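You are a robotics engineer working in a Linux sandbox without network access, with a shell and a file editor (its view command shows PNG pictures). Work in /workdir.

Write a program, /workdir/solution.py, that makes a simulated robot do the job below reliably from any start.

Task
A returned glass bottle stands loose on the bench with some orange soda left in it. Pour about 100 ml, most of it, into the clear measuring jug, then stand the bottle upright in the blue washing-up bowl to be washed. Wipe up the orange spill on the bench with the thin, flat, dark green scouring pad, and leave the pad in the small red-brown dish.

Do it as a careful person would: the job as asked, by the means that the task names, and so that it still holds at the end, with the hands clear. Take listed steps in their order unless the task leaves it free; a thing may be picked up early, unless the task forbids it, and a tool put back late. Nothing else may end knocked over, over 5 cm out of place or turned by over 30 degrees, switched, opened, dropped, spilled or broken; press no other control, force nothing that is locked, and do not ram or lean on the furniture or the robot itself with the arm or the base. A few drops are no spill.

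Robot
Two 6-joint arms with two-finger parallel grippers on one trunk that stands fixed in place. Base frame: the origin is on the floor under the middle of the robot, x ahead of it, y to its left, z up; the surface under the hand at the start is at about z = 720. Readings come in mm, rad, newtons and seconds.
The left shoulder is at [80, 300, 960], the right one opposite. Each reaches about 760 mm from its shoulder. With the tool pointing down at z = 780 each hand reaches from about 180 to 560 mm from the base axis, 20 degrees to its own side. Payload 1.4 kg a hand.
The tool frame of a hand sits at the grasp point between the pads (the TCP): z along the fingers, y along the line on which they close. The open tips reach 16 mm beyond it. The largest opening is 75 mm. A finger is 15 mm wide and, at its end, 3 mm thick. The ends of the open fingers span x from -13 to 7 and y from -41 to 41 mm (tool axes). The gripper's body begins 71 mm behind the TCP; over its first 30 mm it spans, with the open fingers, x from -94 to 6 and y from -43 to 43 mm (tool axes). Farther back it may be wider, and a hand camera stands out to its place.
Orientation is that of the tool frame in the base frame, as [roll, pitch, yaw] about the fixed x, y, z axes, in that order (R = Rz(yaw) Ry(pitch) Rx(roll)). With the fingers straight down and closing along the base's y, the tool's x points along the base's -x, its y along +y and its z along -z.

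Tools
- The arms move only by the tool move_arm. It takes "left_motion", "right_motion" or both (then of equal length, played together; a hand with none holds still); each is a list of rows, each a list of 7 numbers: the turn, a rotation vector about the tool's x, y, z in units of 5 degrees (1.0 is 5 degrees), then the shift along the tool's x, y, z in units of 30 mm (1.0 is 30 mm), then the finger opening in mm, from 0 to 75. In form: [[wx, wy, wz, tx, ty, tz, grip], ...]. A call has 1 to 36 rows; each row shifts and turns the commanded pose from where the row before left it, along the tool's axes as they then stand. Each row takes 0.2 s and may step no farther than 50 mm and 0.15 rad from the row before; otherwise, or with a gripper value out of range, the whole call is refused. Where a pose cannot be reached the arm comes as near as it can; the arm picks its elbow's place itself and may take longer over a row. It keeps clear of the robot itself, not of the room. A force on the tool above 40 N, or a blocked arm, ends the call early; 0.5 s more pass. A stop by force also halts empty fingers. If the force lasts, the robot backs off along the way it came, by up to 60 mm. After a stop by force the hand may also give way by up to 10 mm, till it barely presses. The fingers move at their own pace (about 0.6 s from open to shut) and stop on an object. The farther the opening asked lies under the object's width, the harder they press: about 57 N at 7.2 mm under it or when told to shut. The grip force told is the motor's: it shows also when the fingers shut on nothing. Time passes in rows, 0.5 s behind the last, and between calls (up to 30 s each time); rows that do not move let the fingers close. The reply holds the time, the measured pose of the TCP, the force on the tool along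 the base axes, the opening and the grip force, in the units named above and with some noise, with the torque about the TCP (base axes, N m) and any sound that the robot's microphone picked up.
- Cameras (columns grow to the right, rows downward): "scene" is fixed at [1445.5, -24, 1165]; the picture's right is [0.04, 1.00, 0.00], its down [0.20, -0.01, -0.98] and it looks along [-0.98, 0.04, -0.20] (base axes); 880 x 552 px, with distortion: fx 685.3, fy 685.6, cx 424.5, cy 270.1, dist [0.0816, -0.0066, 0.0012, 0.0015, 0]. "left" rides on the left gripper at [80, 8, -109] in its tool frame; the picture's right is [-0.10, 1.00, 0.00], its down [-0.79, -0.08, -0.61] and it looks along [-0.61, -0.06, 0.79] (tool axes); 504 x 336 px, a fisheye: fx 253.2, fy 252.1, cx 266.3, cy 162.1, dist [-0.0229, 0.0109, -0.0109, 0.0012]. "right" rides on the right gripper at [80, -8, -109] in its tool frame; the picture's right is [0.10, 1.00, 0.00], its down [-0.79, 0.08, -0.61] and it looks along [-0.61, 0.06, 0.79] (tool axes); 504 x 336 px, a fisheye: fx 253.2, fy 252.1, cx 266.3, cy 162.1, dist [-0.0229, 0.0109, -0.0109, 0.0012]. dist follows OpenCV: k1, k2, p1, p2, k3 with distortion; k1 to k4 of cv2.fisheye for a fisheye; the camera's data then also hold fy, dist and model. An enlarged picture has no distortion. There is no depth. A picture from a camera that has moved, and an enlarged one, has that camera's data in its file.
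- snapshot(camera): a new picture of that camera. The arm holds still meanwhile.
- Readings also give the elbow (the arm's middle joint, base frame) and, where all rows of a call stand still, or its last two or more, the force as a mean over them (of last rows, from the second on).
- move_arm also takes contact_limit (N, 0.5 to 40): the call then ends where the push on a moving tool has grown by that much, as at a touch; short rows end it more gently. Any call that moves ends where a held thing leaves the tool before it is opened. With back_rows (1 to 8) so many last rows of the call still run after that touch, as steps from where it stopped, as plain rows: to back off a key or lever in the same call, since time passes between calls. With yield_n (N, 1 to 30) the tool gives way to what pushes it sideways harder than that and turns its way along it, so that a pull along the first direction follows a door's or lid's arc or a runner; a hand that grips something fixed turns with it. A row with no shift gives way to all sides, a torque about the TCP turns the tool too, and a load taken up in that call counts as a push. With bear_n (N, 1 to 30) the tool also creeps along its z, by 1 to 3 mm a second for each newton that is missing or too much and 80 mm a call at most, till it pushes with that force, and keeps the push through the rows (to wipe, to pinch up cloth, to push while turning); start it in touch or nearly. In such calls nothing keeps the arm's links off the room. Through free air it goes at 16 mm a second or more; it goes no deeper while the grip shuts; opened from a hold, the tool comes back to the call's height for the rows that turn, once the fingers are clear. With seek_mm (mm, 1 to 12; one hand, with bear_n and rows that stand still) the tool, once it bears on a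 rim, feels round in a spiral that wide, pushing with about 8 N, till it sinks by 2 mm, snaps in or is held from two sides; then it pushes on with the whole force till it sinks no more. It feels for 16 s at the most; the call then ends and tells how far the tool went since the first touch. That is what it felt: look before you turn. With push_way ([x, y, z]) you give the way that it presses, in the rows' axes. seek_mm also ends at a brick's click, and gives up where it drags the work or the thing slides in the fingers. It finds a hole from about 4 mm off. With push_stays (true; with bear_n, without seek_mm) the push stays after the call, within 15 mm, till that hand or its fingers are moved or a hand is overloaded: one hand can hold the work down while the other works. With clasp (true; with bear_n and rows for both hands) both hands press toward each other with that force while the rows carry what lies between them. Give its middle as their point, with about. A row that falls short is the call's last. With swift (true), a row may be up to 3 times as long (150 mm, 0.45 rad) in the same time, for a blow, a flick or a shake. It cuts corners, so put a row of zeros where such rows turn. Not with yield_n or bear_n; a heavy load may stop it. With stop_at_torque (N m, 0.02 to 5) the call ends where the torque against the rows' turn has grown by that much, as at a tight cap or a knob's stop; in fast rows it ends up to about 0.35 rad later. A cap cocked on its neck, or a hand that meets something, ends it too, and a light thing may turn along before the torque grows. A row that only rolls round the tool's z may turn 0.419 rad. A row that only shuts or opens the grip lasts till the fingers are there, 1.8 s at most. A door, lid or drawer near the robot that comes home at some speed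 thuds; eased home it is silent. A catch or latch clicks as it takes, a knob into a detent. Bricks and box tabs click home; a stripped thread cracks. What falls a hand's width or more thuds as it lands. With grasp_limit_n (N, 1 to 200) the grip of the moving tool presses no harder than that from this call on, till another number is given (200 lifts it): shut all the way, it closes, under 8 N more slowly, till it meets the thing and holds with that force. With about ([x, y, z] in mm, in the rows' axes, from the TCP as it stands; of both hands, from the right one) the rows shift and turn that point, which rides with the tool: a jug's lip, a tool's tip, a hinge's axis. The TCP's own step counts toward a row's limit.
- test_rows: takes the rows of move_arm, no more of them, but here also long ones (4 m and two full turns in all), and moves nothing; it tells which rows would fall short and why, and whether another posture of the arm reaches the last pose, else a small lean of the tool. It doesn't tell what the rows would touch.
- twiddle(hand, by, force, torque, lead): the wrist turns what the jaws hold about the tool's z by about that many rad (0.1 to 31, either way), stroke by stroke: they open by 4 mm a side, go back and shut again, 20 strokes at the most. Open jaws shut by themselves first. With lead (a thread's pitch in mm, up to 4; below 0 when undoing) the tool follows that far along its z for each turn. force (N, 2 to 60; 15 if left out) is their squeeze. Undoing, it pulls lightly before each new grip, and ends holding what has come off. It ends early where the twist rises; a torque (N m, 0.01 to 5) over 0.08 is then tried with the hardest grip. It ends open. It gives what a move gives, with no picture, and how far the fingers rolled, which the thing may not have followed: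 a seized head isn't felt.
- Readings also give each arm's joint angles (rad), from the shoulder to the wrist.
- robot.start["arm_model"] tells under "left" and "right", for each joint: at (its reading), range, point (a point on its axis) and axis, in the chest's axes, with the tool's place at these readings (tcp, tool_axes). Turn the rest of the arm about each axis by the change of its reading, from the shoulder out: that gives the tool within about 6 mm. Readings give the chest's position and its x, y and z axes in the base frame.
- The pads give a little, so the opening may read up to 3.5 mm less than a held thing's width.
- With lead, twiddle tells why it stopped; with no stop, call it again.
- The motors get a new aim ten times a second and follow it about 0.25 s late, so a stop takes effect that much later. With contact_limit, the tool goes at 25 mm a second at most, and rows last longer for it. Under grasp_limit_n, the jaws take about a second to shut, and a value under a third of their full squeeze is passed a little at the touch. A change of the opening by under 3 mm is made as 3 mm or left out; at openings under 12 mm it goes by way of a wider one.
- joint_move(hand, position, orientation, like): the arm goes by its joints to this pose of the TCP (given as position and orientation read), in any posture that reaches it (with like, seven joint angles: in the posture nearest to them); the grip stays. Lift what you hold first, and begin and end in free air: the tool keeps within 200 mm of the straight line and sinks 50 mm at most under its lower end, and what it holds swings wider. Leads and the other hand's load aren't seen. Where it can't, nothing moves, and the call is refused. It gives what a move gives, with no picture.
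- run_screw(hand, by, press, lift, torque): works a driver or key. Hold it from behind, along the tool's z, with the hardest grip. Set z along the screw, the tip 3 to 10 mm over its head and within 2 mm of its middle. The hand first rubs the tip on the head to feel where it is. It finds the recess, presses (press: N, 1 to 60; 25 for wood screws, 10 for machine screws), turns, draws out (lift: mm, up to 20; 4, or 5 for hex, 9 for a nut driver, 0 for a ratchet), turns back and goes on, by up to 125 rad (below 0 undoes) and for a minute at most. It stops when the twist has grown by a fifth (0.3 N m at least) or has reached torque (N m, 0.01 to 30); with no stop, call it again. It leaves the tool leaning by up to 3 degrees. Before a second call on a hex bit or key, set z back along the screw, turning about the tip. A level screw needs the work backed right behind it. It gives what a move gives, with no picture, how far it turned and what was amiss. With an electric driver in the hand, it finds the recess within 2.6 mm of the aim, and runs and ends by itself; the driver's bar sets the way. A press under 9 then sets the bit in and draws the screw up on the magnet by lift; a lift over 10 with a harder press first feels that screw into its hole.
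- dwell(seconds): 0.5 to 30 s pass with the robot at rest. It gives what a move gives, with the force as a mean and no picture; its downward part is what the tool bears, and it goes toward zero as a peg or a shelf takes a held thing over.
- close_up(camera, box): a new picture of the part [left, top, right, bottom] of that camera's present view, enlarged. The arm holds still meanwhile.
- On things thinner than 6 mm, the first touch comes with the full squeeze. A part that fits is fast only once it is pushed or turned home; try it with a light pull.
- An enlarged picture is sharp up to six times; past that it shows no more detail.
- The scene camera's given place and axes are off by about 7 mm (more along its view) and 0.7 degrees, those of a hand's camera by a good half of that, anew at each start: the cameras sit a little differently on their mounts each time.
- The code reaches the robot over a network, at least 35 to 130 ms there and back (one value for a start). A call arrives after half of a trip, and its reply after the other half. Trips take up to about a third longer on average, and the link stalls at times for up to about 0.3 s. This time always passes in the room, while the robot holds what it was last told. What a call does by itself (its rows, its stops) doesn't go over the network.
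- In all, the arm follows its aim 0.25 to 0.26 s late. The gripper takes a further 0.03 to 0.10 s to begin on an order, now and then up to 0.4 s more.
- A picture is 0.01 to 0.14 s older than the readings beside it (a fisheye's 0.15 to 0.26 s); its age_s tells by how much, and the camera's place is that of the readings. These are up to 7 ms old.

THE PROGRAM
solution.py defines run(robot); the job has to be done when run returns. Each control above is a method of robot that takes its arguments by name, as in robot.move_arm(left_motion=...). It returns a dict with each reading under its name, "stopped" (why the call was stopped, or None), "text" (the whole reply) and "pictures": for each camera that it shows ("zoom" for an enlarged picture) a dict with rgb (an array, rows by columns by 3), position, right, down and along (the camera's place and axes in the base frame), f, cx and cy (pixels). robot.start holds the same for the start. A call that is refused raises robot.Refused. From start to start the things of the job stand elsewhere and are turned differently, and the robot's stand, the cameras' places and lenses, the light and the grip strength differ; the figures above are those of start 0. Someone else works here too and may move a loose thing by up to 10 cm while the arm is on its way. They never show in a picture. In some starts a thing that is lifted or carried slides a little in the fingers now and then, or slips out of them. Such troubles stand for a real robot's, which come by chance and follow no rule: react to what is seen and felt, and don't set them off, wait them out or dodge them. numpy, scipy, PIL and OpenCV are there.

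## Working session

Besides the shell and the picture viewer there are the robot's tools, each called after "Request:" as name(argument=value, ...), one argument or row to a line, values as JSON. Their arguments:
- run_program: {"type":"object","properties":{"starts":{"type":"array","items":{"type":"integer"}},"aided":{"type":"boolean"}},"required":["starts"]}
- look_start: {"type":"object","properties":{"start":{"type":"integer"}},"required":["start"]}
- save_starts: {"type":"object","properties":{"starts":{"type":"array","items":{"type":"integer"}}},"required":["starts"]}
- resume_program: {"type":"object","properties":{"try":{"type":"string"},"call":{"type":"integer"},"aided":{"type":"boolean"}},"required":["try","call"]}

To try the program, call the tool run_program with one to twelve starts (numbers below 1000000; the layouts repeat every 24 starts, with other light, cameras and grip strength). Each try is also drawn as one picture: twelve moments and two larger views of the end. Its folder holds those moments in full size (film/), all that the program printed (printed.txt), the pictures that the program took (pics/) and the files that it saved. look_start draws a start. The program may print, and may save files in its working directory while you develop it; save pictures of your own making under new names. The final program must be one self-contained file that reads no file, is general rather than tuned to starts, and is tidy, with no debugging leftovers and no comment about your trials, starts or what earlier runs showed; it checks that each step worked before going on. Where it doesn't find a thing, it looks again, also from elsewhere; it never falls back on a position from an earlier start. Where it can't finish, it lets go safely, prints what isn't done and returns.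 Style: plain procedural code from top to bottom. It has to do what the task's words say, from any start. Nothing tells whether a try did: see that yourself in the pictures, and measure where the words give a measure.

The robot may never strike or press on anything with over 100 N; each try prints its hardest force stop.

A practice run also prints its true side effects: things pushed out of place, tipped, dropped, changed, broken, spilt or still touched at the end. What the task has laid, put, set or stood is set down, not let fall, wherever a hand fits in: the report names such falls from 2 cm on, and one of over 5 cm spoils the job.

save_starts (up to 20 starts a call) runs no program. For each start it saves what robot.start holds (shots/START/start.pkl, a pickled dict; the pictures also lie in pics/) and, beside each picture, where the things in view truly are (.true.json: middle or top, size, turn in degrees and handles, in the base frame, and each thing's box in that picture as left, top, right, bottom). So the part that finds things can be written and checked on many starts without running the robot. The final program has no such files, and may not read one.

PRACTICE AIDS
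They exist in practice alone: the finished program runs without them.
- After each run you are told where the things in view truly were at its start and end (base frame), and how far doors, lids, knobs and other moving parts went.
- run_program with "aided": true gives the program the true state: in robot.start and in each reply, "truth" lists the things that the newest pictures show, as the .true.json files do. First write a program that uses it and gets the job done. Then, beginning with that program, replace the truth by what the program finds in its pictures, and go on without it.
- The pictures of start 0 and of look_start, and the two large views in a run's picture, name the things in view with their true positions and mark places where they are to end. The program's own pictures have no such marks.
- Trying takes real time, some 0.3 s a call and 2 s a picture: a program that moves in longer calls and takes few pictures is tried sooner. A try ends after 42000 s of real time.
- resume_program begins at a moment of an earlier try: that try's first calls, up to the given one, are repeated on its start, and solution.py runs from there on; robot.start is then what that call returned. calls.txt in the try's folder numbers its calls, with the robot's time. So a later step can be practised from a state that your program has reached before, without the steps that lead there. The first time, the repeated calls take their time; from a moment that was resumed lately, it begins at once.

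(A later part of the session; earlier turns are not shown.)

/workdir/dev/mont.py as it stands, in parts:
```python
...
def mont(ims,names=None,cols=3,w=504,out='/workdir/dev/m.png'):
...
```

Request:
run_program(
  starts=[6000,6001,6002,6003,6004,6005,6006,6007,6008,6009,6010,6011],
)

```text
start 6000: the program ran to its end; ended at 246 s after 148 calls; force stops 0; side effects: none; picture: runs/048_start6000/film.png
truly, at the start (base frame, mm): spare bottle middle [519.0, 163.0, 834.0], turned -36.0 degrees; measuring jug middle [675.0, -39.0, 792.0], turned -45.0 degrees; washing up bowl middle [771.0, 205.0, 795.0], turned -45.0 degrees; scouring pad middle [654.0, -210.0, 723.0], its own corners [[679.0, -134.0, 723.0], [579.0, -209.0, 723.0], [627.0, -283.0, 725.0], [727.0, -208.0, 723.0]], 100% lying open; soap dish middle [460.0, -299.0, 735.0], turned 141.0 degrees; clean bottle middle [353.0, -490.0, 842.0], turned 83.0 degrees; clean bottle middle [290.0, -524.0, 842.0], turned -36.0 degrees; clean bottle middle [385.0, -553.0, 842.0], turned 111.0 degrees; marble opener middle [223.0, -463.0, 729.0], turned -176.0 degrees; clean bottle middle [324.0, -585.0, 842.0], turned -13.0 degrees; clean bottle middle [419.0, -614.0, 842.0], turned 124.0 degrees; clean bottle middle [358.0, -647.0, 842.0], turned -57.0 degrees; clean bottle middle [452.0, -673.0, 842.0], turned 122.0 degrees; clean bottle crate middle [343.0, -694.0, 895.0], turned -61.0 degrees; clean bottle middle [390.0, -707.0, 842.0], turned -14.0 degrees; clean bottle middle [486.0, -734.0, 842.0], turned 99.0 degrees
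truly, at the end (base frame, mm): spare bottle middle [677.0, 216.0, 838.0], turned -26.0 degrees; measuring jug middle [675.0, -39.0, 792.0], turned -45.0 degrees; washing up bowl middle [771.0, 205.0, 795.0], turned -45.0 degrees; scouring pad middle [467.0, -301.0, 736.0], its own corners [[493.0, -284.0, 727.0], [470.0, -251.0, 753.0], [435.0, -258.0, 727.0], [488.0, -349.0, 727.0]], 51% lying open; soap dish middle [460.0, -299.0, 735.0], turned 141.0 degrees; clean bottle middle [353.0, -490.0, 842.0], turned 83.0 degrees; clean bottle middle [290.0, -524.0, 842.0], turned -36.0 degrees; clean bottle middle [385.0, -553.0, 842.0], turned 111.0 degrees; marble opener middle [223.0, -463.0, 729.0], turned -176.0 degrees; clean bottle middle [324.0, -585.0, 842.0], turned -13.0 degrees; clean bottle middle [419.0, -614.0, 842.0], turned 124.0 degrees
The jug holds 98 ml.
The job is done.

start 6001: the program ran to its end; ended at 226 s after 146 calls; force stops 0; side effects: none; picture: runs/048_start6001/film.png
truly, at the start (base frame, mm): spare bottle middle [474.0, 231.0, 834.0], turned -23.0 degrees; measuring jug middle [710.0, 67.0, 792.0], turned -45.0 degrees; washing up bowl middle [806.0, 311.0, 795.0], turned -45.0 degrees; scouring pad middle [689.0, -104.0, 723.0], its own corners [[714.0, -28.0, 723.0], [614.0, -103.0, 723.0], [663.0, -177.0, 725.0], [762.0, -102.0, 723.0]], 100% lying open; soap dish middle [409.0, -170.0, 735.0], turned 61.0 degrees; clean bottle middle [388.0, -384.0, 842.0], turned 83.0 degrees; clean bottle middle [421.0, -447.0, 842.0], turned 111.0 degrees; clean bottle middle [325.0, -418.0, 842.0], turned -36.0 degrees; clean bottle middle [454.0, -508.0, 842.0], turned 124.0 degrees; clean bottle middle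 [359.0, -479.0, 842.0], turned -13.0 degrees; clean bottle middle [394.0, -541.0, 842.0], turned -57.0 degrees; clean bottle middle [487.0, -566.0, 842.0], turned 122.0 degrees; marble opener middle [258.0, -357.0, 729.0], turned -176.0 degrees; clean bottle crate middle [379.0, -588.0, 895.0], turned -61.0 degrees; clean bottle middle [331.0, -573.0, 842.0], turned -65.0 degrees; clean bottle middle [521.0, -628.0, 842.0], turned 99.0 degrees
truly, at the end (base frame, mm): spare bottle middle [713.0, 310.0, 838.0], turned -13.0 degrees; measuring jug middle [710.0, 67.0, 792.0], turned -45.0 degrees; washing up bowl middle [806.0, 311.0, 795.0], turned -45.0 degrees; scouring pad middle [403.0, -160.0, 736.0], its own corners [[413.0, -98.0, 753.0], [347.0, -174.0, 758.0], [371.0, -195.0, 727.0], [457.0, -152.0, 735.0]], 57% lying open; soap dish middle [409.0, -170.0, 735.0], turned 60.0 degrees; clean bottle middle [388.0, -384.0, 842.0], turned 83.0 degrees; clean bottle middle [325.0, -418.0, 842.0], turned -36.0 degrees; clean bottle middle [359.0, -479.0, 842.0], turned -13.0 degrees; marble opener middle [258.0, -357.0, 729.0], turned -176.0 degrees; clean bottle middle [454.0, -508.0, 842.0], turned 124.0 degrees; clean bottle middle [394.0, -541.0, 842.0], turned -57.0 degrees; clean bottle middle [487.0, -566.0, 842.0], turned 122.0 degrees; clean bottle middle [331.0, -573.0, 842.0], turned -65.0 degrees; clean bottle crate middle [379.0, -588.0, 895.0], turned -61.0 degrees
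The jug holds 100 ml.
The job is done.

start 6002: the program ran to its end; ended at 288 s after 159 calls; force stops 0; side effects: none; picture: runs/048_start6002/film.png
truly, at the start (base frame, mm): spare bottle middle [494.0, 117.0, 834.0], turned -132.0 degrees; measuring jug middle [676.0, -73.0, 792.0], turned 43.0 degrees; washing up bowl middle [806.0, 170.0, 795.0], turned -45.0 degrees; scouring pad middle [689.0, -245.0, 723.0], its own corners [[714.0, -169.0, 723.0], [614.0, -245.0, 723.0], [663.0, -319.0, 725.0], [762.0, -244.0, 723.0]], 100% lying open; soap dish middle [408.0, -301.0, 735.0], turned 146.0 degrees; clean bottle middle [388.0, -526.0, 842.0], turned 83.0 degrees; clean bottle middle [325.0, -559.0, 842.0], turned -36.0 degrees; marble opener middle [258.0, -498.0, 729.0], turned -176.0 degrees; clean bottle middle [421.0, -588.0, 842.0], turned 111.0 degrees; clean bottle middle [359.0, -620.0, 842.0], turned -13.0 degrees; clean bottle middle [454.0, -649.0, 842.0], turned 124.0 degrees; clean bottle crate middle [379.0, -729.0, 895.0], turned -61.0 degrees
truly, at the end (base frame, mm): spare bottle middle [715.0, 182.0, 838.0], turned -118.0 degrees; measuring jug middle [676.0, -73.0, 792.0], turned 43.0 degrees; washing up bowl middle [806.0, 170.0, 795.0], turned -45.0 degrees; scouring pad middle [414.0, -307.0, 736.0], its own corners [[467.0, -305.0, 735.0], [404.0, -269.0, 726.0], [395.0, -311.0, 727.0], [439.0, -348.0, 727.0]], 54% lying open; soap dish middle [408.0, -301.0, 735.0], turned 146.0 degrees; clean bottle middle [388.0, -526.0, 842.0], turned 83.0 degrees; clean bottle middle [325.0, -559.0, 842.0], turned -36.0 degrees; clean bottle middle [421.0, -588.0, 842.0], turned 111.0 degrees; marble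 opener middle [258.0, -498.0, 729.0], turned -176.0 degrees; clean bottle middle [359.0, -620.0, 842.0], turned -13.0 degrees
The jug holds 100 ml.
The job is done.

start 6003: the program ran to its end; ended at 259 s after 148 calls; force stops 0; side effects: none; picture: runs/048_start6003/film.png
truly, at the start (base frame, mm): spare bottle middle [401.0, 91.0, 834.0], turned 43.0 degrees; measuring jug middle [591.0, -40.0, 792.0], turned 148.0 degrees; washing up bowl middle [771.0, 205.0, 795.0], turned -45.0 degrees; scouring pad middle [654.0, -210.0, 723.0], its own corners [[679.0, -134.0, 723.0], [579.0, -209.0, 723.0], [627.0, -283.0, 725.0], [727.0, -208.0, 723.0]], 100% lying open; soap dish middle [470.0, -327.0, 735.0], turned 93.0 degrees; clean bottle middle [353.0, -490.0, 842.0], turned 83.0 degrees; clean bottle middle [290.0, -524.0, 842.0], turned -36.0 degrees; clean bottle middle [385.0, -553.0, 842.0], turned 111.0 degrees; marble opener middle [223.0, -463.0, 729.0], turned -176.0 degrees; clean bottle middle [324.0, -585.0, 842.0], turned -13.0 degrees; clean bottle middle [419.0, -614.0, 842.0], turned 124.0 degrees; clean bottle middle [358.0, -647.0, 842.0], turned -57.0 degrees; clean bottle middle [295.0, -679.0, 842.0], turned -65.0 degrees; clean bottle crate middle [343.0, -694.0, 895.0], turned -61.0 degrees
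truly, at the end (base frame, mm): spare bottle middle [681.0, 194.0, 838.0], turned 65.0 degrees; measuring jug middle [591.0, -40.0, 792.0], turned 148.0 degrees; washing up bowl middle [771.0, 205.0, 795.0], turned -45.0 degrees; scouring pad middle [466.0, -330.0, 735.0], its own corners [[491.0, -382.0, 728.0], [470.0, -289.0, 727.0], [438.0, -307.0, 727.0], [447.0, -384.0, 731.0]], 65% lying open; soap dish middle [468.0, -328.0, 735.0], turned 93.0 degrees; clean bottle middle [353.0, -490.0, 842.0], turned 83.0 degrees; clean bottle middle [290.0, -524.0, 842.0], turned -36.0 degrees; clean bottle middle [385.0, -553.0, 842.0], turned 111.0 degrees; marble opener middle [223.0, -463.0, 729.0], turned -176.0 degrees; clean bottle middle [324.0, -585.0, 842.0], turned -13.0 degrees; clean bottle middle [419.0, -614.0, 842.0], turned 124.0 degrees
The jug holds 102 ml.
The job is done.

start 6004: the program ran to its end; ended at 224 s after 147 calls; force stops 0; side effects: none; picture: runs/048_start6004/film.png
truly, at the start (base frame, mm): spare bottle middle [544.0, 131.0, 834.0], turned 78.0 degrees; measuring jug middle [617.0, -28.0, 792.0], turned 41.0 degrees; washing up bowl middle [771.0, 205.0, 795.0], turned -45.0 degrees; scouring pad middle [654.0, -210.0, 723.0], its own corners [[679.0, -134.0, 723.0], [579.0, -209.0, 723.0], [627.0, -283.0, 725.0], [727.0, -208.0, 723.0]], 100% lying open; soap dish middle [404.0, -296.0, 735.0], turned 38.0 degrees; clean bottle middle [353.0, -490.0, 842.0], turned 83.0 degrees; clean bottle middle [290.0, -524.0, 842.0], turned -36.0 degrees; clean bottle middle [385.0, -553.0, 842.0], turned 111.0 degrees; marble opener middle [223.0, -463.0, 729.0], turned -176.0 degrees; clean bottle middle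 [324.0, -585.0, 842.0], turned -13.0 degrees; clean bottle middle [419.0, -614.0, 842.0], turned 124.0 degrees; clean bottle middle [358.0, -647.0, 842.0], turned -57.0 degrees; clean bottle middle [452.0, -673.0, 842.0], turned 122.0 degrees; clean bottle middle [295.0, -679.0, 842.0], turned -65.0 degrees; clean bottle crate middle [343.0, -694.0, 895.0], turned -61.0 degrees; clean bottle middle [390.0, -707.0, 842.0], turned -14.0 degrees
truly, at the end (base frame, mm): spare bottle middle [680.0, 214.0, 838.0], turned 91.0 degrees; measuring jug middle [617.0, -28.0, 792.0], turned 41.0 degrees; washing up bowl middle [771.0, 205.0, 795.0], turned -45.0 degrees; scouring pad middle [405.0, -296.0, 733.0], its own corners [[440.0, -244.0, 734.0], [374.0, -277.0, 727.0], [355.0, -322.0, 727.0], [449.0, -295.0, 727.0]], 62% lying open; soap dish middle [404.0, -296.0, 735.0], turned 38.0 degrees; clean bottle middle [353.0, -490.0, 842.0], turned 83.0 degrees; clean bottle middle [290.0, -524.0, 842.0], turned -36.0 degrees; clean bottle middle [385.0, -553.0, 842.0], turned 111.0 degrees; marble opener middle [223.0, -463.0, 729.0], turned -176.0 degrees; clean bottle middle [324.0, -585.0, 842.0], turned -13.0 degrees; clean bottle middle [419.0, -614.0, 842.0], turned 124.0 degrees
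The jug holds 100 ml.
The job is done.

start 6005: the program ran to its end; ended at 233 s after 145 calls; force stops 0; side effects: none; picture: runs/048_start6005/film.png
truly, at the start (base frame, mm): spare bottle middle [438.0, 140.0, 834.0], turned 35.0 degrees; measuring jug middle [615.0, -25.0, 792.0], turned 133.0 degrees; washing up bowl middle [771.0, 205.0, 795.0], turned -45.0 degrees; scouring pad middle [654.0, -210.0, 723.0], its own corners [[679.0, -134.0, 723.0], [579.0, -209.0, 723.0], [627.0, -283.0, 725.0], [727.0, -208.0, 723.0]], 100% lying open; soap dish middle [337.0, -232.0, 735.0], turned -7.0 degrees; clean bottle middle [353.0, -490.0, 842.0], turned 83.0 degrees; clean bottle middle [290.0, -524.0, 842.0], turned -36.0 degrees; clean bottle middle [385.0, -553.0, 842.0], turned 111.0 degrees; marble opener middle [223.0, -463.0, 729.0], turned -176.0 degrees; clean bottle middle [324.0, -585.0, 842.0], turned -13.0 degrees; clean bottle crate middle [343.0, -694.0, 895.0], turned -61.0 degrees
truly, at the end (base frame, mm): spare bottle middle [681.0, 205.0, 838.0], turned 57.0 degrees; measuring jug middle [615.0, -25.0, 792.0], turned 133.0 degrees; washing up bowl middle [771.0, 205.0, 795.0], turned -45.0 degrees; scouring pad middle [351.0, -232.0, 739.0], its own corners [[379.0, -212.0, 728.0], [326.0, -198.0, 726.0], [301.0, -221.0, 727.0], [394.0, -283.0, 754.0]], 51% lying open; soap dish middle [337.0, -232.0, 735.0], turned -7.0 degrees; clean bottle middle [353.0, -490.0, 842.0], turned 83.0 degrees; clean bottle middle [290.0, -524.0, 842.0], turned -36.0 degrees; clean bottle middle [385.0, -553.0, 842.0], turned 111.0 degrees; marble opener middle [223.0, -463.0, 729.0], turned -176.0 degrees; clean bottle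 middle [324.0, -585.0, 842.0], turned -13.0 degrees
The jug holds 100 ml.
The job is done.

start 6006: the program ran to its end; ended at 252 s after 146 calls; force stops 0; side effects: none; picture: runs/048_start6006/film.png
truly, at the start (base frame, mm): spare bottle middle [542.0, 50.0, 834.0], turned -151.0 degrees; measuring jug middle [675.0, -39.0, 792.0], turned -45.0 degrees; washing up bowl middle [771.0, 205.0, 795.0], turned -45.0 degrees; scouring pad middle [654.0, -210.0, 723.0], its own corners [[679.0, -134.0, 723.0], [579.0, -209.0, 723.0], [627.0, -283.0, 725.0], [727.0, -208.0, 723.0]], 100% lying open; soap dish middle [432.0, -340.0, 735.0], turned -2.0 degrees; clean bottle middle [353.0, -490.0, 842.0], turned 83.0 degrees; clean bottle middle [290.0, -524.0, 842.0], turned -36.0 degrees; clean bottle middle [385.0, -553.0, 842.0], turned 111.0 degrees; marble opener middle [223.0, -463.0, 729.0], turned -176.0 degrees; clean bottle middle [324.0, -585.0, 842.0], turned -13.0 degrees; clean bottle middle [419.0, -614.0, 842.0], turned 124.0 degrees; clean bottle middle [358.0, -647.0, 842.0], turned -57.0 degrees; clean bottle middle [295.0, -679.0, 842.0], turned -65.0 degrees; clean bottle crate middle [343.0, -694.0, 895.0], turned -61.0 degrees
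truly, at the end (base frame, mm): spare bottle middle [680.0, 215.0, 838.0], turned -130.0 degrees; measuring jug middle [675.0, -39.0, 792.0], turned -45.0 degrees; washing up bowl middle [771.0, 205.0, 795.0], turned -45.0 degrees; scouring pad middle [441.0, -341.0, 734.0], its own corners [[487.0, -308.0, 747.0], [419.0, -326.0, 727.0], [382.0, -354.0, 731.0], [480.0, -369.0, 727.0]], 67% lying open; soap dish middle [432.0, -340.0, 735.0], turned -2.0 degrees; clean bottle middle [353.0, -490.0, 842.0], turned 83.0 degrees; clean bottle middle [290.0, -524.0, 842.0], turned -36.0 degrees; clean bottle middle [385.0, -553.0, 842.0], turned 111.0 degrees; marble opener middle [223.0, -463.0, 729.0], turned -176.0 degrees; clean bottle middle [324.0, -585.0, 842.0], turned -13.0 degrees; clean bottle middle [419.0, -614.0, 842.0], turned 124.0 degrees
The jug holds 100 ml.
The job is done.

start 6007: the program ran to its end; ended at 238 s after 148 calls; force stops 0; side effects: none; picture: runs/048_start6007/film.png
truly, at the start (base frame, mm): spare bottle middle [481.0, 165.0, 834.0], turned 82.0 degrees; measuring jug middle [662.0, 3.0, 792.0], turned 135.0 degrees; washing up bowl middle [806.0, 240.0, 795.0], turned -45.0 degrees; scouring pad middle [689.0, -175.0, 723.0], its own corners [[714.0, -99.0, 723.0], [614.0, -174.0, 723.0], [663.0, -248.0, 725.0], [762.0, -173.0, 723.0]], 100% lying open; soap dish middle [460.0, -249.0, 735.0], turned -168.0 degrees; clean bottle middle [388.0, -455.0, 842.0], turned 83.0 degrees; clean bottle middle [325.0, -489.0, 842.0], turned -36.0 degrees; marble opener middle [258.0, -428.0, 729.0], turned -176.0 degrees; clean bottle middle [359.0, -550.0, 842.0], turned -13.0 degrees; clean bottle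 middle [394.0, -612.0, 842.0], turned -57.0 degrees; clean bottle middle [331.0, -644.0, 842.0], turned -65.0 degrees; clean bottle crate middle [379.0, -658.0, 895.0], turned -61.0 degrees; clean bottle middle [425.0, -672.0, 842.0], turned -14.0 degrees; clean bottle middle [364.0, -705.0, 842.0], turned -26.0 degrees; clean bottle middle [458.0, -733.0, 842.0], turned -49.0 degrees
truly, at the end (base frame, mm): spare bottle middle [718.0, 238.0, 838.0], turned 96.0 degrees; measuring jug middle [662.0, 3.0, 792.0], turned 135.0 degrees; washing up bowl middle [806.0, 240.0, 795.0], turned -45.0 degrees; scouring pad middle [456.0, -249.0, 734.0], its own corners [[464.0, -214.0, 728.0], [400.0, -227.0, 746.0], [413.0, -284.0, 728.0], [514.0, -263.0, 726.0]], 67% lying open; soap dish middle [460.0, -249.0, 735.0], turned -168.0 degrees; clean bottle middle [388.0, -455.0, 842.0], turned 83.0 degrees; clean bottle middle [325.0, -489.0, 842.0], turned -36.0 degrees; marble opener middle [258.0, -428.0, 729.0], turned -176.0 degrees; clean bottle middle [359.0, -550.0, 842.0], turned -13.0 degrees; clean bottle middle [394.0, -612.0, 842.0], turned -57.0 degrees
The jug holds 104 ml.
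The job is done.

start 6008: the program ran to its end; ended at 255 s after 161 calls; force stops 0; side effects: none; picture: runs/048_start6008/film.png
truly, at the start (base frame, mm): spare bottle middle [474.0, 156.0, 834.0], turned -161.0 degrees; measuring jug middle [710.0, -3.0, 792.0], turned -45.0 degrees; washing up bowl middle [806.0, 240.0, 795.0], turned -45.0 degrees; scouring pad middle [689.0, -175.0, 723.0], its own corners [[714.0, -99.0, 723.0], [614.0, -174.0, 723.0], [663.0, -248.0, 725.0], [762.0, -173.0, 723.0]], 100% lying open; soap dish middle [471.0, -253.0, 735.0], turned 104.0 degrees; clean bottle middle [388.0, -455.0, 842.0], turned 83.0 degrees; clean bottle middle [325.0, -489.0, 842.0], turned -36.0 degrees; clean bottle middle [421.0, -518.0, 842.0], turned 111.0 degrees; marble opener middle [258.0, -428.0, 729.0], turned -176.0 degrees; clean bottle middle [359.0, -550.0, 842.0], turned -13.0 degrees; clean bottle middle [454.0, -578.0, 842.0], turned 124.0 degrees; clean bottle middle [394.0, -612.0, 842.0], turned -57.0 degrees; clean bottle middle [331.0, -644.0, 842.0], turned -65.0 degrees; clean bottle crate middle [379.0, -658.0, 895.0], turned -61.0 degrees; clean bottle middle [364.0, -705.0, 842.0], turned -26.0 degrees
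truly, at the end (base frame, mm): spare bottle middle [714.0, 237.0, 838.0], turned -147.0 degrees; measuring jug middle [710.0, -3.0, 792.0], turned -45.0 degrees; washing up bowl middle [806.0, 240.0, 795.0], turned -45.0 degrees; scouring pad middle [457.0, -253.0, 734.0], its own corners [[504.0, -292.0, 728.0], [488.0, -212.0, 727.0], [436.0, -205.0, 727.0], [441.0, -286.0, 727.0]], 58% lying open; soap dish middle [467.0, -254.0, 735.0], turned 103.0 degrees; clean bottle middle [388.0, -455.0, 842.0], turned 83.0 degrees; clean bottle middle [325.0, -489.0, 842.0], turned -36.0 degrees; clean bottle middle [421.0, -518.0, 842.0], turned 111.0 degrees; marble opener middle [258.0, -428.0, 729.0], turned -176.0 degrees; clean bottle middle [359.0, -550.0, 842.0], turned -13.0 degrees; clean bottle middle [454.0, -578.0, 842.0], turned 124.0 degrees; clean bottle middle [394.0, -612.0, 842.0], turned -57.0 degrees
Trouble in pour_soda: the left arm stopped: stopped in row 10 (left hand): the held thing left the tool; the commanded pose is now the measured one.
The jug holds 102 ml.
The job is done.

start 6009: the program ran to its end; ended at 245 s after 150 calls; force stops 0; side effects: none; picture: runs/048_start6009/film.png
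truly, at the start (base frame, mm): spare bottle middle [552.0, 125.0, 834.0], turned -159.0 degrees; measuring jug middle [627.0, -19.0, 792.0], turned -136.0 degrees; washing up bowl middle [771.0, 205.0, 795.0], turned -45.0 degrees; scouring pad middle [654.0, -210.0, 723.0], its own corners [[679.0, -134.0, 723.0], [579.0, -209.0, 723.0], [627.0, -283.0, 725.0], [727.0, -208.0, 723.0]], 100% lying open; soap dish middle [443.0, -346.0, 735.0], turned -3.0 degrees; clean bottle middle [353.0, -490.0, 842.0], turned 83.0 degrees; clean bottle middle [290.0, -524.0, 842.0], turned -36.0 degrees; clean bottle middle [385.0, -553.0, 842.0], turned 111.0 degrees; marble opener middle [223.0, -463.0, 729.0], turned -176.0 degrees; clean bottle middle [324.0, -585.0, 842.0], turned -13.0 degrees; clean bottle middle [419.0, -614.0, 842.0], turned 124.0 degrees; clean bottle middle [358.0, -647.0, 842.0], turned -57.0 degrees; clean bottle middle [452.0, -673.0, 842.0], turned 122.0 degrees; clean bottle middle [295.0, -679.0, 842.0], turned -65.0 degrees; clean bottle crate middle [343.0, -694.0, 895.0], turned -61.0 degrees; clean bottle middle [390.0, -707.0, 842.0], turned -14.0 degrees
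truly, at the end (base frame, mm): spare bottle middle [682.0, 215.0, 838.0], turned -147.0 degrees; measuring jug middle [627.0, -19.0, 792.0], turned -136.0 degrees; washing up bowl middle [771.0, 205.0, 795.0], turned -45.0 degrees; scouring pad middle [449.0, -352.0, 734.0], its own corners [[508.0, -336.0, 735.0], [396.0, -317.0, 727.0], [412.0, -338.0, 727.0], [485.0, -376.0, 727.0]], 56% lying open; soap dish middle [443.0, -346.0, 735.0], turned -4.0 degrees; clean bottle middle [353.0, -490.0, 842.0], turned 83.0 degrees; clean bottle middle [290.0, -524.0, 842.0], turned -36.0 degrees; clean bottle middle [385.0, -553.0, 842.0], turned 111.0 degrees; marble opener middle [223.0, -463.0, 729.0], turned -176.0 degrees; clean bottle middle [324.0, -585.0, 842.0], turned -13.0 degrees; clean bottle middle [419.0, -614.0, 842.0], turned 124.0 degrees
The jug holds 98 ml.
The job is done.

start 6010: the program ran to its end; ended at 280 s after 178 calls; force stops 0; side effects: none; picture: runs/048_start6010/film.png
truly, at the start (base frame, mm): spare bottle middle [513.0, 159.0, 834.0], turned -176.0 degrees; measuring jug middle [710.0, -3.0, 792.0], turned -45.0 degrees; washing up bowl middle [806.0, 240.0, 795.0], turned -45.0 degrees; scouring pad middle [689.0, -175.0, 723.0], its own corners [[714.0, -99.0, 723.0], [614.0, -174.0, 723.0], [663.0, -248.0, 725.0], [762.0, -173.0, 723.0]], 100% lying open; soap dish middle [542.0, -290.0, 735.0], turned -119.0 degrees; clean bottle middle [388.0, -455.0, 842.0], turned 83.0 degrees; clean bottle middle [325.0, -489.0, 842.0], turned -36.0 degrees; clean bottle middle [421.0, -518.0, 842.0], turned 111.0 degrees; marble opener middle [258.0, -428.0, 729.0], turned -176.0 degrees; clean bottle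 middle [359.0, -550.0, 842.0], turned -13.0 degrees; clean bottle middle [454.0, -578.0, 842.0], turned 124.0 degrees; clean bottle middle [394.0, -612.0, 842.0], turned -57.0 degrees; clean bottle middle [331.0, -644.0, 842.0], turned -65.0 degrees; clean bottle middle [487.0, -637.0, 842.0], turned 122.0 degrees; clean bottle crate middle [379.0, -658.0, 895.0], turned -61.0 degrees; clean bottle middle [425.0, -672.0, 842.0], turned -14.0 degrees
truly, at the end (base frame, mm): spare bottle middle [718.0, 242.0, 838.0], turned -150.0 degrees; measuring jug middle [710.0, -3.0, 792.0], turned -45.0 degrees; washing up bowl middle [806.0, 240.0, 795.0], turned -45.0 degrees; scouring pad middle [549.0, -293.0, 736.0], its own corners [[569.0, -232.0, 733.0], [514.0, -288.0, 726.0], [507.0, -334.0, 733.0], [598.0, -300.0, 769.0]], 64% lying open; soap dish middle [542.0, -290.0, 735.0], turned -119.0 degrees; clean bottle middle [388.0, -455.0, 842.0], turned 83.0 degrees; clean bottle middle [325.0, -489.0, 842.0], turned -36.0 degrees; clean bottle middle [421.0, -518.0, 842.0], turned 111.0 degrees; marble opener middle [258.0, -428.0, 729.0], turned -176.0 degrees; clean bottle middle [359.0, -550.0, 842.0], turned -13.0 degrees; clean bottle middle [454.0, -578.0, 842.0], turned 124.0 degrees; clean bottle middle [394.0, -612.0, 842.0], turned -57.0 degrees
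Trouble in pour_soda: the bottle slipped out.
The jug holds 96 ml.
The job is done.

start 6011: the program ran to its end; ended at 230 s after 145 calls; force stops 0; side effects: none; picture: runs/048_start6011/film.png
truly, at the start (base frame, mm): spare bottle middle [575.0, 128.0, 834.0], turned 149.0 degrees; measuring jug middle [673.0, -8.0, 792.0], turned -135.0 degrees; washing up bowl middle [806.0, 240.0, 795.0], turned -45.0 degrees; scouring pad middle [689.0, -175.0, 723.0], its own corners [[714.0, -99.0, 723.0], [614.0, -174.0, 723.0], [663.0, -248.0, 725.0], [762.0, -173.0, 723.0]], 100% lying open; soap dish middle [509.0, -320.0, 735.0], turned 58.0 degrees; clean bottle middle [388.0, -455.0, 842.0], turned 83.0 degrees; clean bottle middle [325.0, -489.0, 842.0], turned -36.0 degrees; clean bottle middle [421.0, -518.0, 842.0], turned 111.0 degrees; marble opener middle [258.0, -428.0, 729.0], turned -176.0 degrees; clean bottle middle [359.0, -550.0, 842.0], turned -13.0 degrees; clean bottle middle [454.0, -578.0, 842.0], turned 124.0 degrees; clean bottle middle [394.0, -612.0, 842.0], turned -57.0 degrees; clean bottle middle [487.0, -637.0, 842.0], turned 122.0 degrees; clean bottle middle [331.0, -644.0, 842.0], turned -65.0 degrees; clean bottle crate middle [379.0, -658.0, 895.0], turned -61.0 degrees
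truly, at the end (base frame, mm): spare bottle middle [716.0, 248.0, 838.0], turned 164.0 degrees; measuring jug middle [673.0, -8.0, 792.0], turned -135.0 degrees; washing up bowl middle [806.0, 240.0, 795.0], turned -45.0 degrees; scouring pad middle [507.0, -325.0, 734.0], its own corners [[542.0, -264.0, 733.0], [453.0, -311.0, 759.0], [463.0, -365.0, 734.0], [533.0, -344.0, 726.0]], 65% lying open; soap dish middle [509.0, -320.0, 735.0], turned 58.0 degrees; clean bottle middle [388.0, -455.0, 842.0], turned 83.0 degrees; clean bottle middle [325.0, -489.0, 842.0], turned -36.0 degrees; clean bottle middle [421.0, -518.0, 842.0], turned 111.0 degrees; marble opener middle [258.0, -428.0, 729.0], turned -176.0 degrees; clean bottle middle [359.0, -550.0, 842.0], turned -13.0 degrees; clean bottle middle [454.0, -578.0, 842.0], turned 124.0 degrees; clean bottle middle [394.0, -612.0, 842.0], turned -57.0 degrees
The jug holds 98 ml.
The job is done.
```

```bash
cd /workdir && cp solution.py final_v3.py && ls runs/048_start6000 runs/048_start6000/pics runs/048_start6000/film | head -120; cat dev/mont.py
```

```text
runs/048_start6000:
calls.txt
film
film.png
pics
printed.txt
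solution.py

runs/048_start6000/film:
00_0s.png
01_21s.png
02_34s.png
03_56s.png
04_80s.png
05_101s.png
06_120s.png
07_136s.png
08_161s.png
09_194s.png
10_220s.png
11_246s.png

runs/048_start6000/pics:
000_left.json
000_left.png
000_right.json
000_right.png
000_scene.json
000_scene.png
001_left.json
001_left.png
004_left.json
004_left.png
007_left.json
007_left.png
009_left.json
009_left.png
010_right.json
010_right.png
014_right.json
014_right.png
016_right.json
016_right.png
018_right.json
018_right.png
022_left.json
022_left.png
024_left.json
024_left.png
034_right.json
034_right.png
038_right.json
038_right.png
041_right.json
041_right.png
042_zoom.json
042_zoom.png
045_zoom.json
045_zoom.png
047_zoom.json
047_zoom.png
049_zoom.json
049_zoom.png
051_zoom.json
051_zoom.png
053_zoom.json
053_zoom.png
056_zoom.json
056_zoom.png
058_zoom.json
058_zoom.png
060_zoom.json
060_zoom.png
062_zoom.json
062_zoom.png
064_zoom.json
064_zoom.png
067_zoom.json
067_zoom.png
069_zoom.json
069_zoom.png
071_zoom.json
071_zoom.png
074_zoom.json
074_zoom.png
078_zoom.json
078_zoom.png
082_zoom.json
082_zoom.png
086_zoom.json
086_zoom.png
104_left.json
104_left.png
106_left.json
106_left.png
118_right.json
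118_right.png
121_right.json
121_right.png
132_left.json
132_left.png
133_zoom.json
133_zoom.png
136_left.json
136_left.png
138_right.json
138_right.png
140_right.json
140_right.png
161_left.json
161_left.png
163_right.json
163_right.png
174_right.json
174_right.png
import sys,pickle,glob,cv2,numpy as np,os
def load(f):
    if f.endswith('.pkl'):
        r=pickle.load(open(f,'rb')); p=list(r['pictures'].values())[0] if 'pictures' in r else r
        return np.ascontiguousarray(p['rgb'][...,::-1])
    return cv2.imread(f)
def mont(ims,names=None,cols=3,w=504,out='/workdir/dev/m.png'):
    rows=[]
    ims=[cv2.resize(i,(w,int(i.shape[0]*w/i.shape[1])),interpolation=cv2.INTER_AREA if i.shape[1]>w else cv2.INTER_CUBIC) for i in ims]
    if names:
        for i,n in zip(ims,names): cv2.putText(i,n,(4,14),0,0.45,(0,255,255),1)
    for k in range(0,len(ims),cols):
        rr=ims[k:k+cols]; h=max(i.shape[0] for i in rr)
        row=np.zeros((h,w*cols,3),np.uint8)
        for n,i in enumerate(rr): row[:i.shape[0],n*w:n*w+w]=i
        rows.append(row)
    cv2.imwrite(out,np.vstack(rows))
if __name__=='__main__':
    cols,w=int(sys.argv[1]),int(sys.argv[2]); fs=sys.argv[3:]
    mont([load(f) for f in fs],[os.path.basename(os.path.dirname(f))[-10:]+'/'+os.path.basename(f)[:-4] for f in fs],cols,w)
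```

View /workdir/runs/048_start6000/film.png

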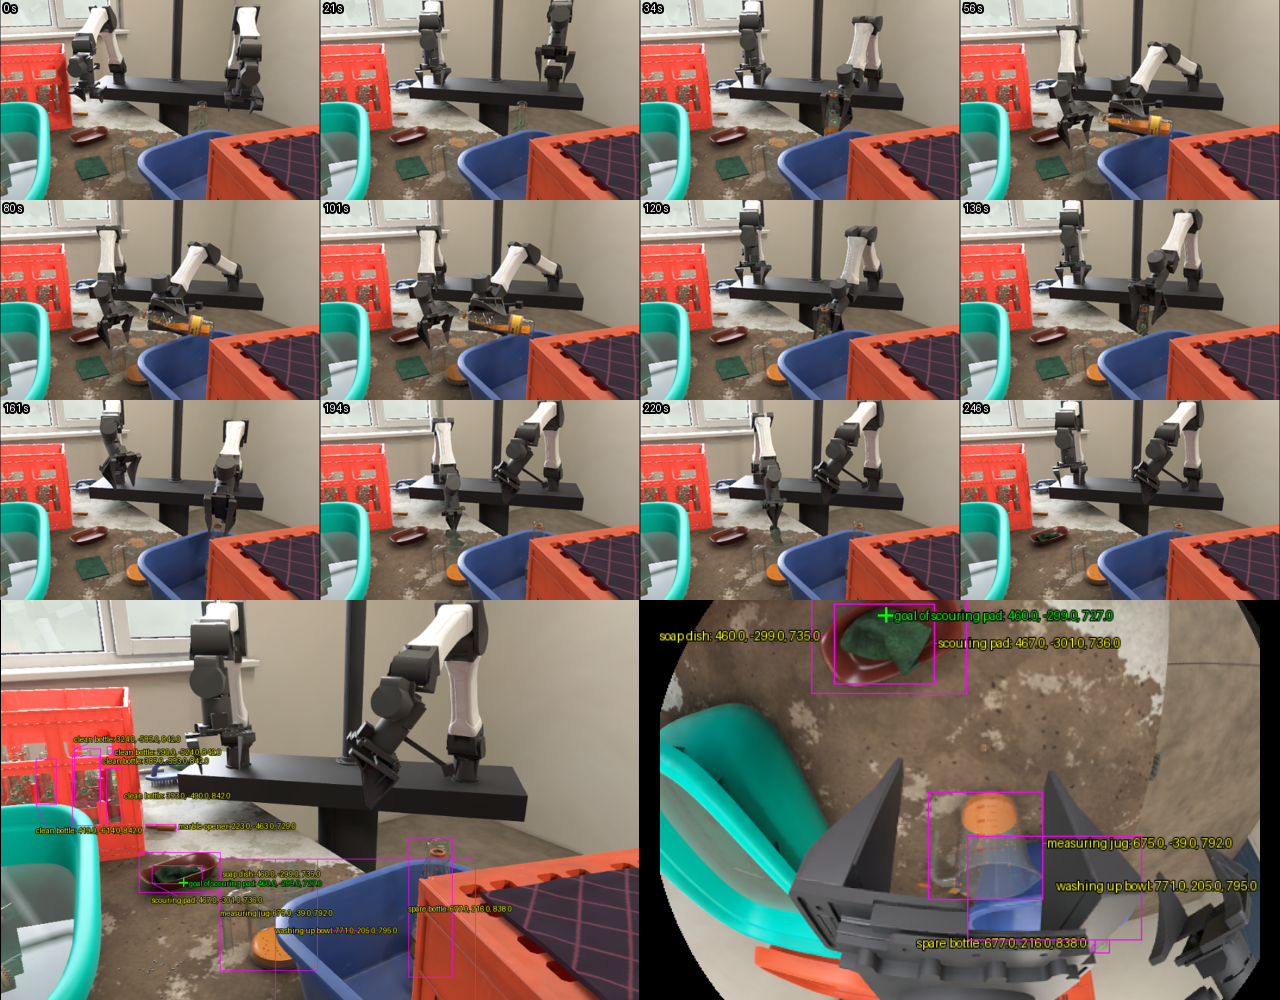

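```bash
cd /workdir && cat > dev/review.py <<'EOF'
"""python3 dev/review.py RUNPREFIX  -> dev/r_wipe.png, r_jug.png, r_dish.png"""
import sys,glob,os,cv2,numpy as np,json
sys.path.insert(0,'/workdir/dev')
from mont import mont
runs=sorted(sum([glob.glob(f'/workdir/runs/{p}*') for p in sys.argv[1:]],[]))
wipe,wn,jug,jn,dish,dn=[],[],[],[],[],[]
for r in runs:
    s=r.split('start')[-1]
    pics=sorted(glob.glob(r+'/pics/*.png'))
    zooms=[p for p in pics if p.endswith('zoom.png')]
    # seal zooms directly follow a left picture
    def prev(p): return pics[pics.index(p)-1]
    seal=[z for z in zooms if prev(z).endswith('left.png')]
    pour=[z for z in zooms if z not in seal]
    lefts=[p for p in pics if p.endswith('left.png') and seal and p>seal[-1]]
    rights=[p for p in pics if p.endswith('right.png')]
    if lefts:
        for p,t in ((lefts[0],'before'),(lefts[-1],f'after({len(lefts)-1})')):
            wipe.append(np.ascontiguousarray(cv2.imread(p)[:250,60:470])); wn.append(f'{s} {t}')
    if pour: jug.append(np.ascontiguousarray(cv2.imread(pour[-1])[::-1,::-1])); jn.append(s)
    dish.append(np.ascontiguousarray(cv2.imread(rights[-1])[20:260,100:430])); dn.append(s)
mont(wipe,wn,4,400,'/workdir/dev/r_wipe.png')
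mont(jug,jn,4,380,'/workdir/dev/r_jug.png')
mont(dish,dn,4,330,'/workdir/dev/r_dish.png')
EOF
python3 dev/review.py 048
```

```text
(no output)
```

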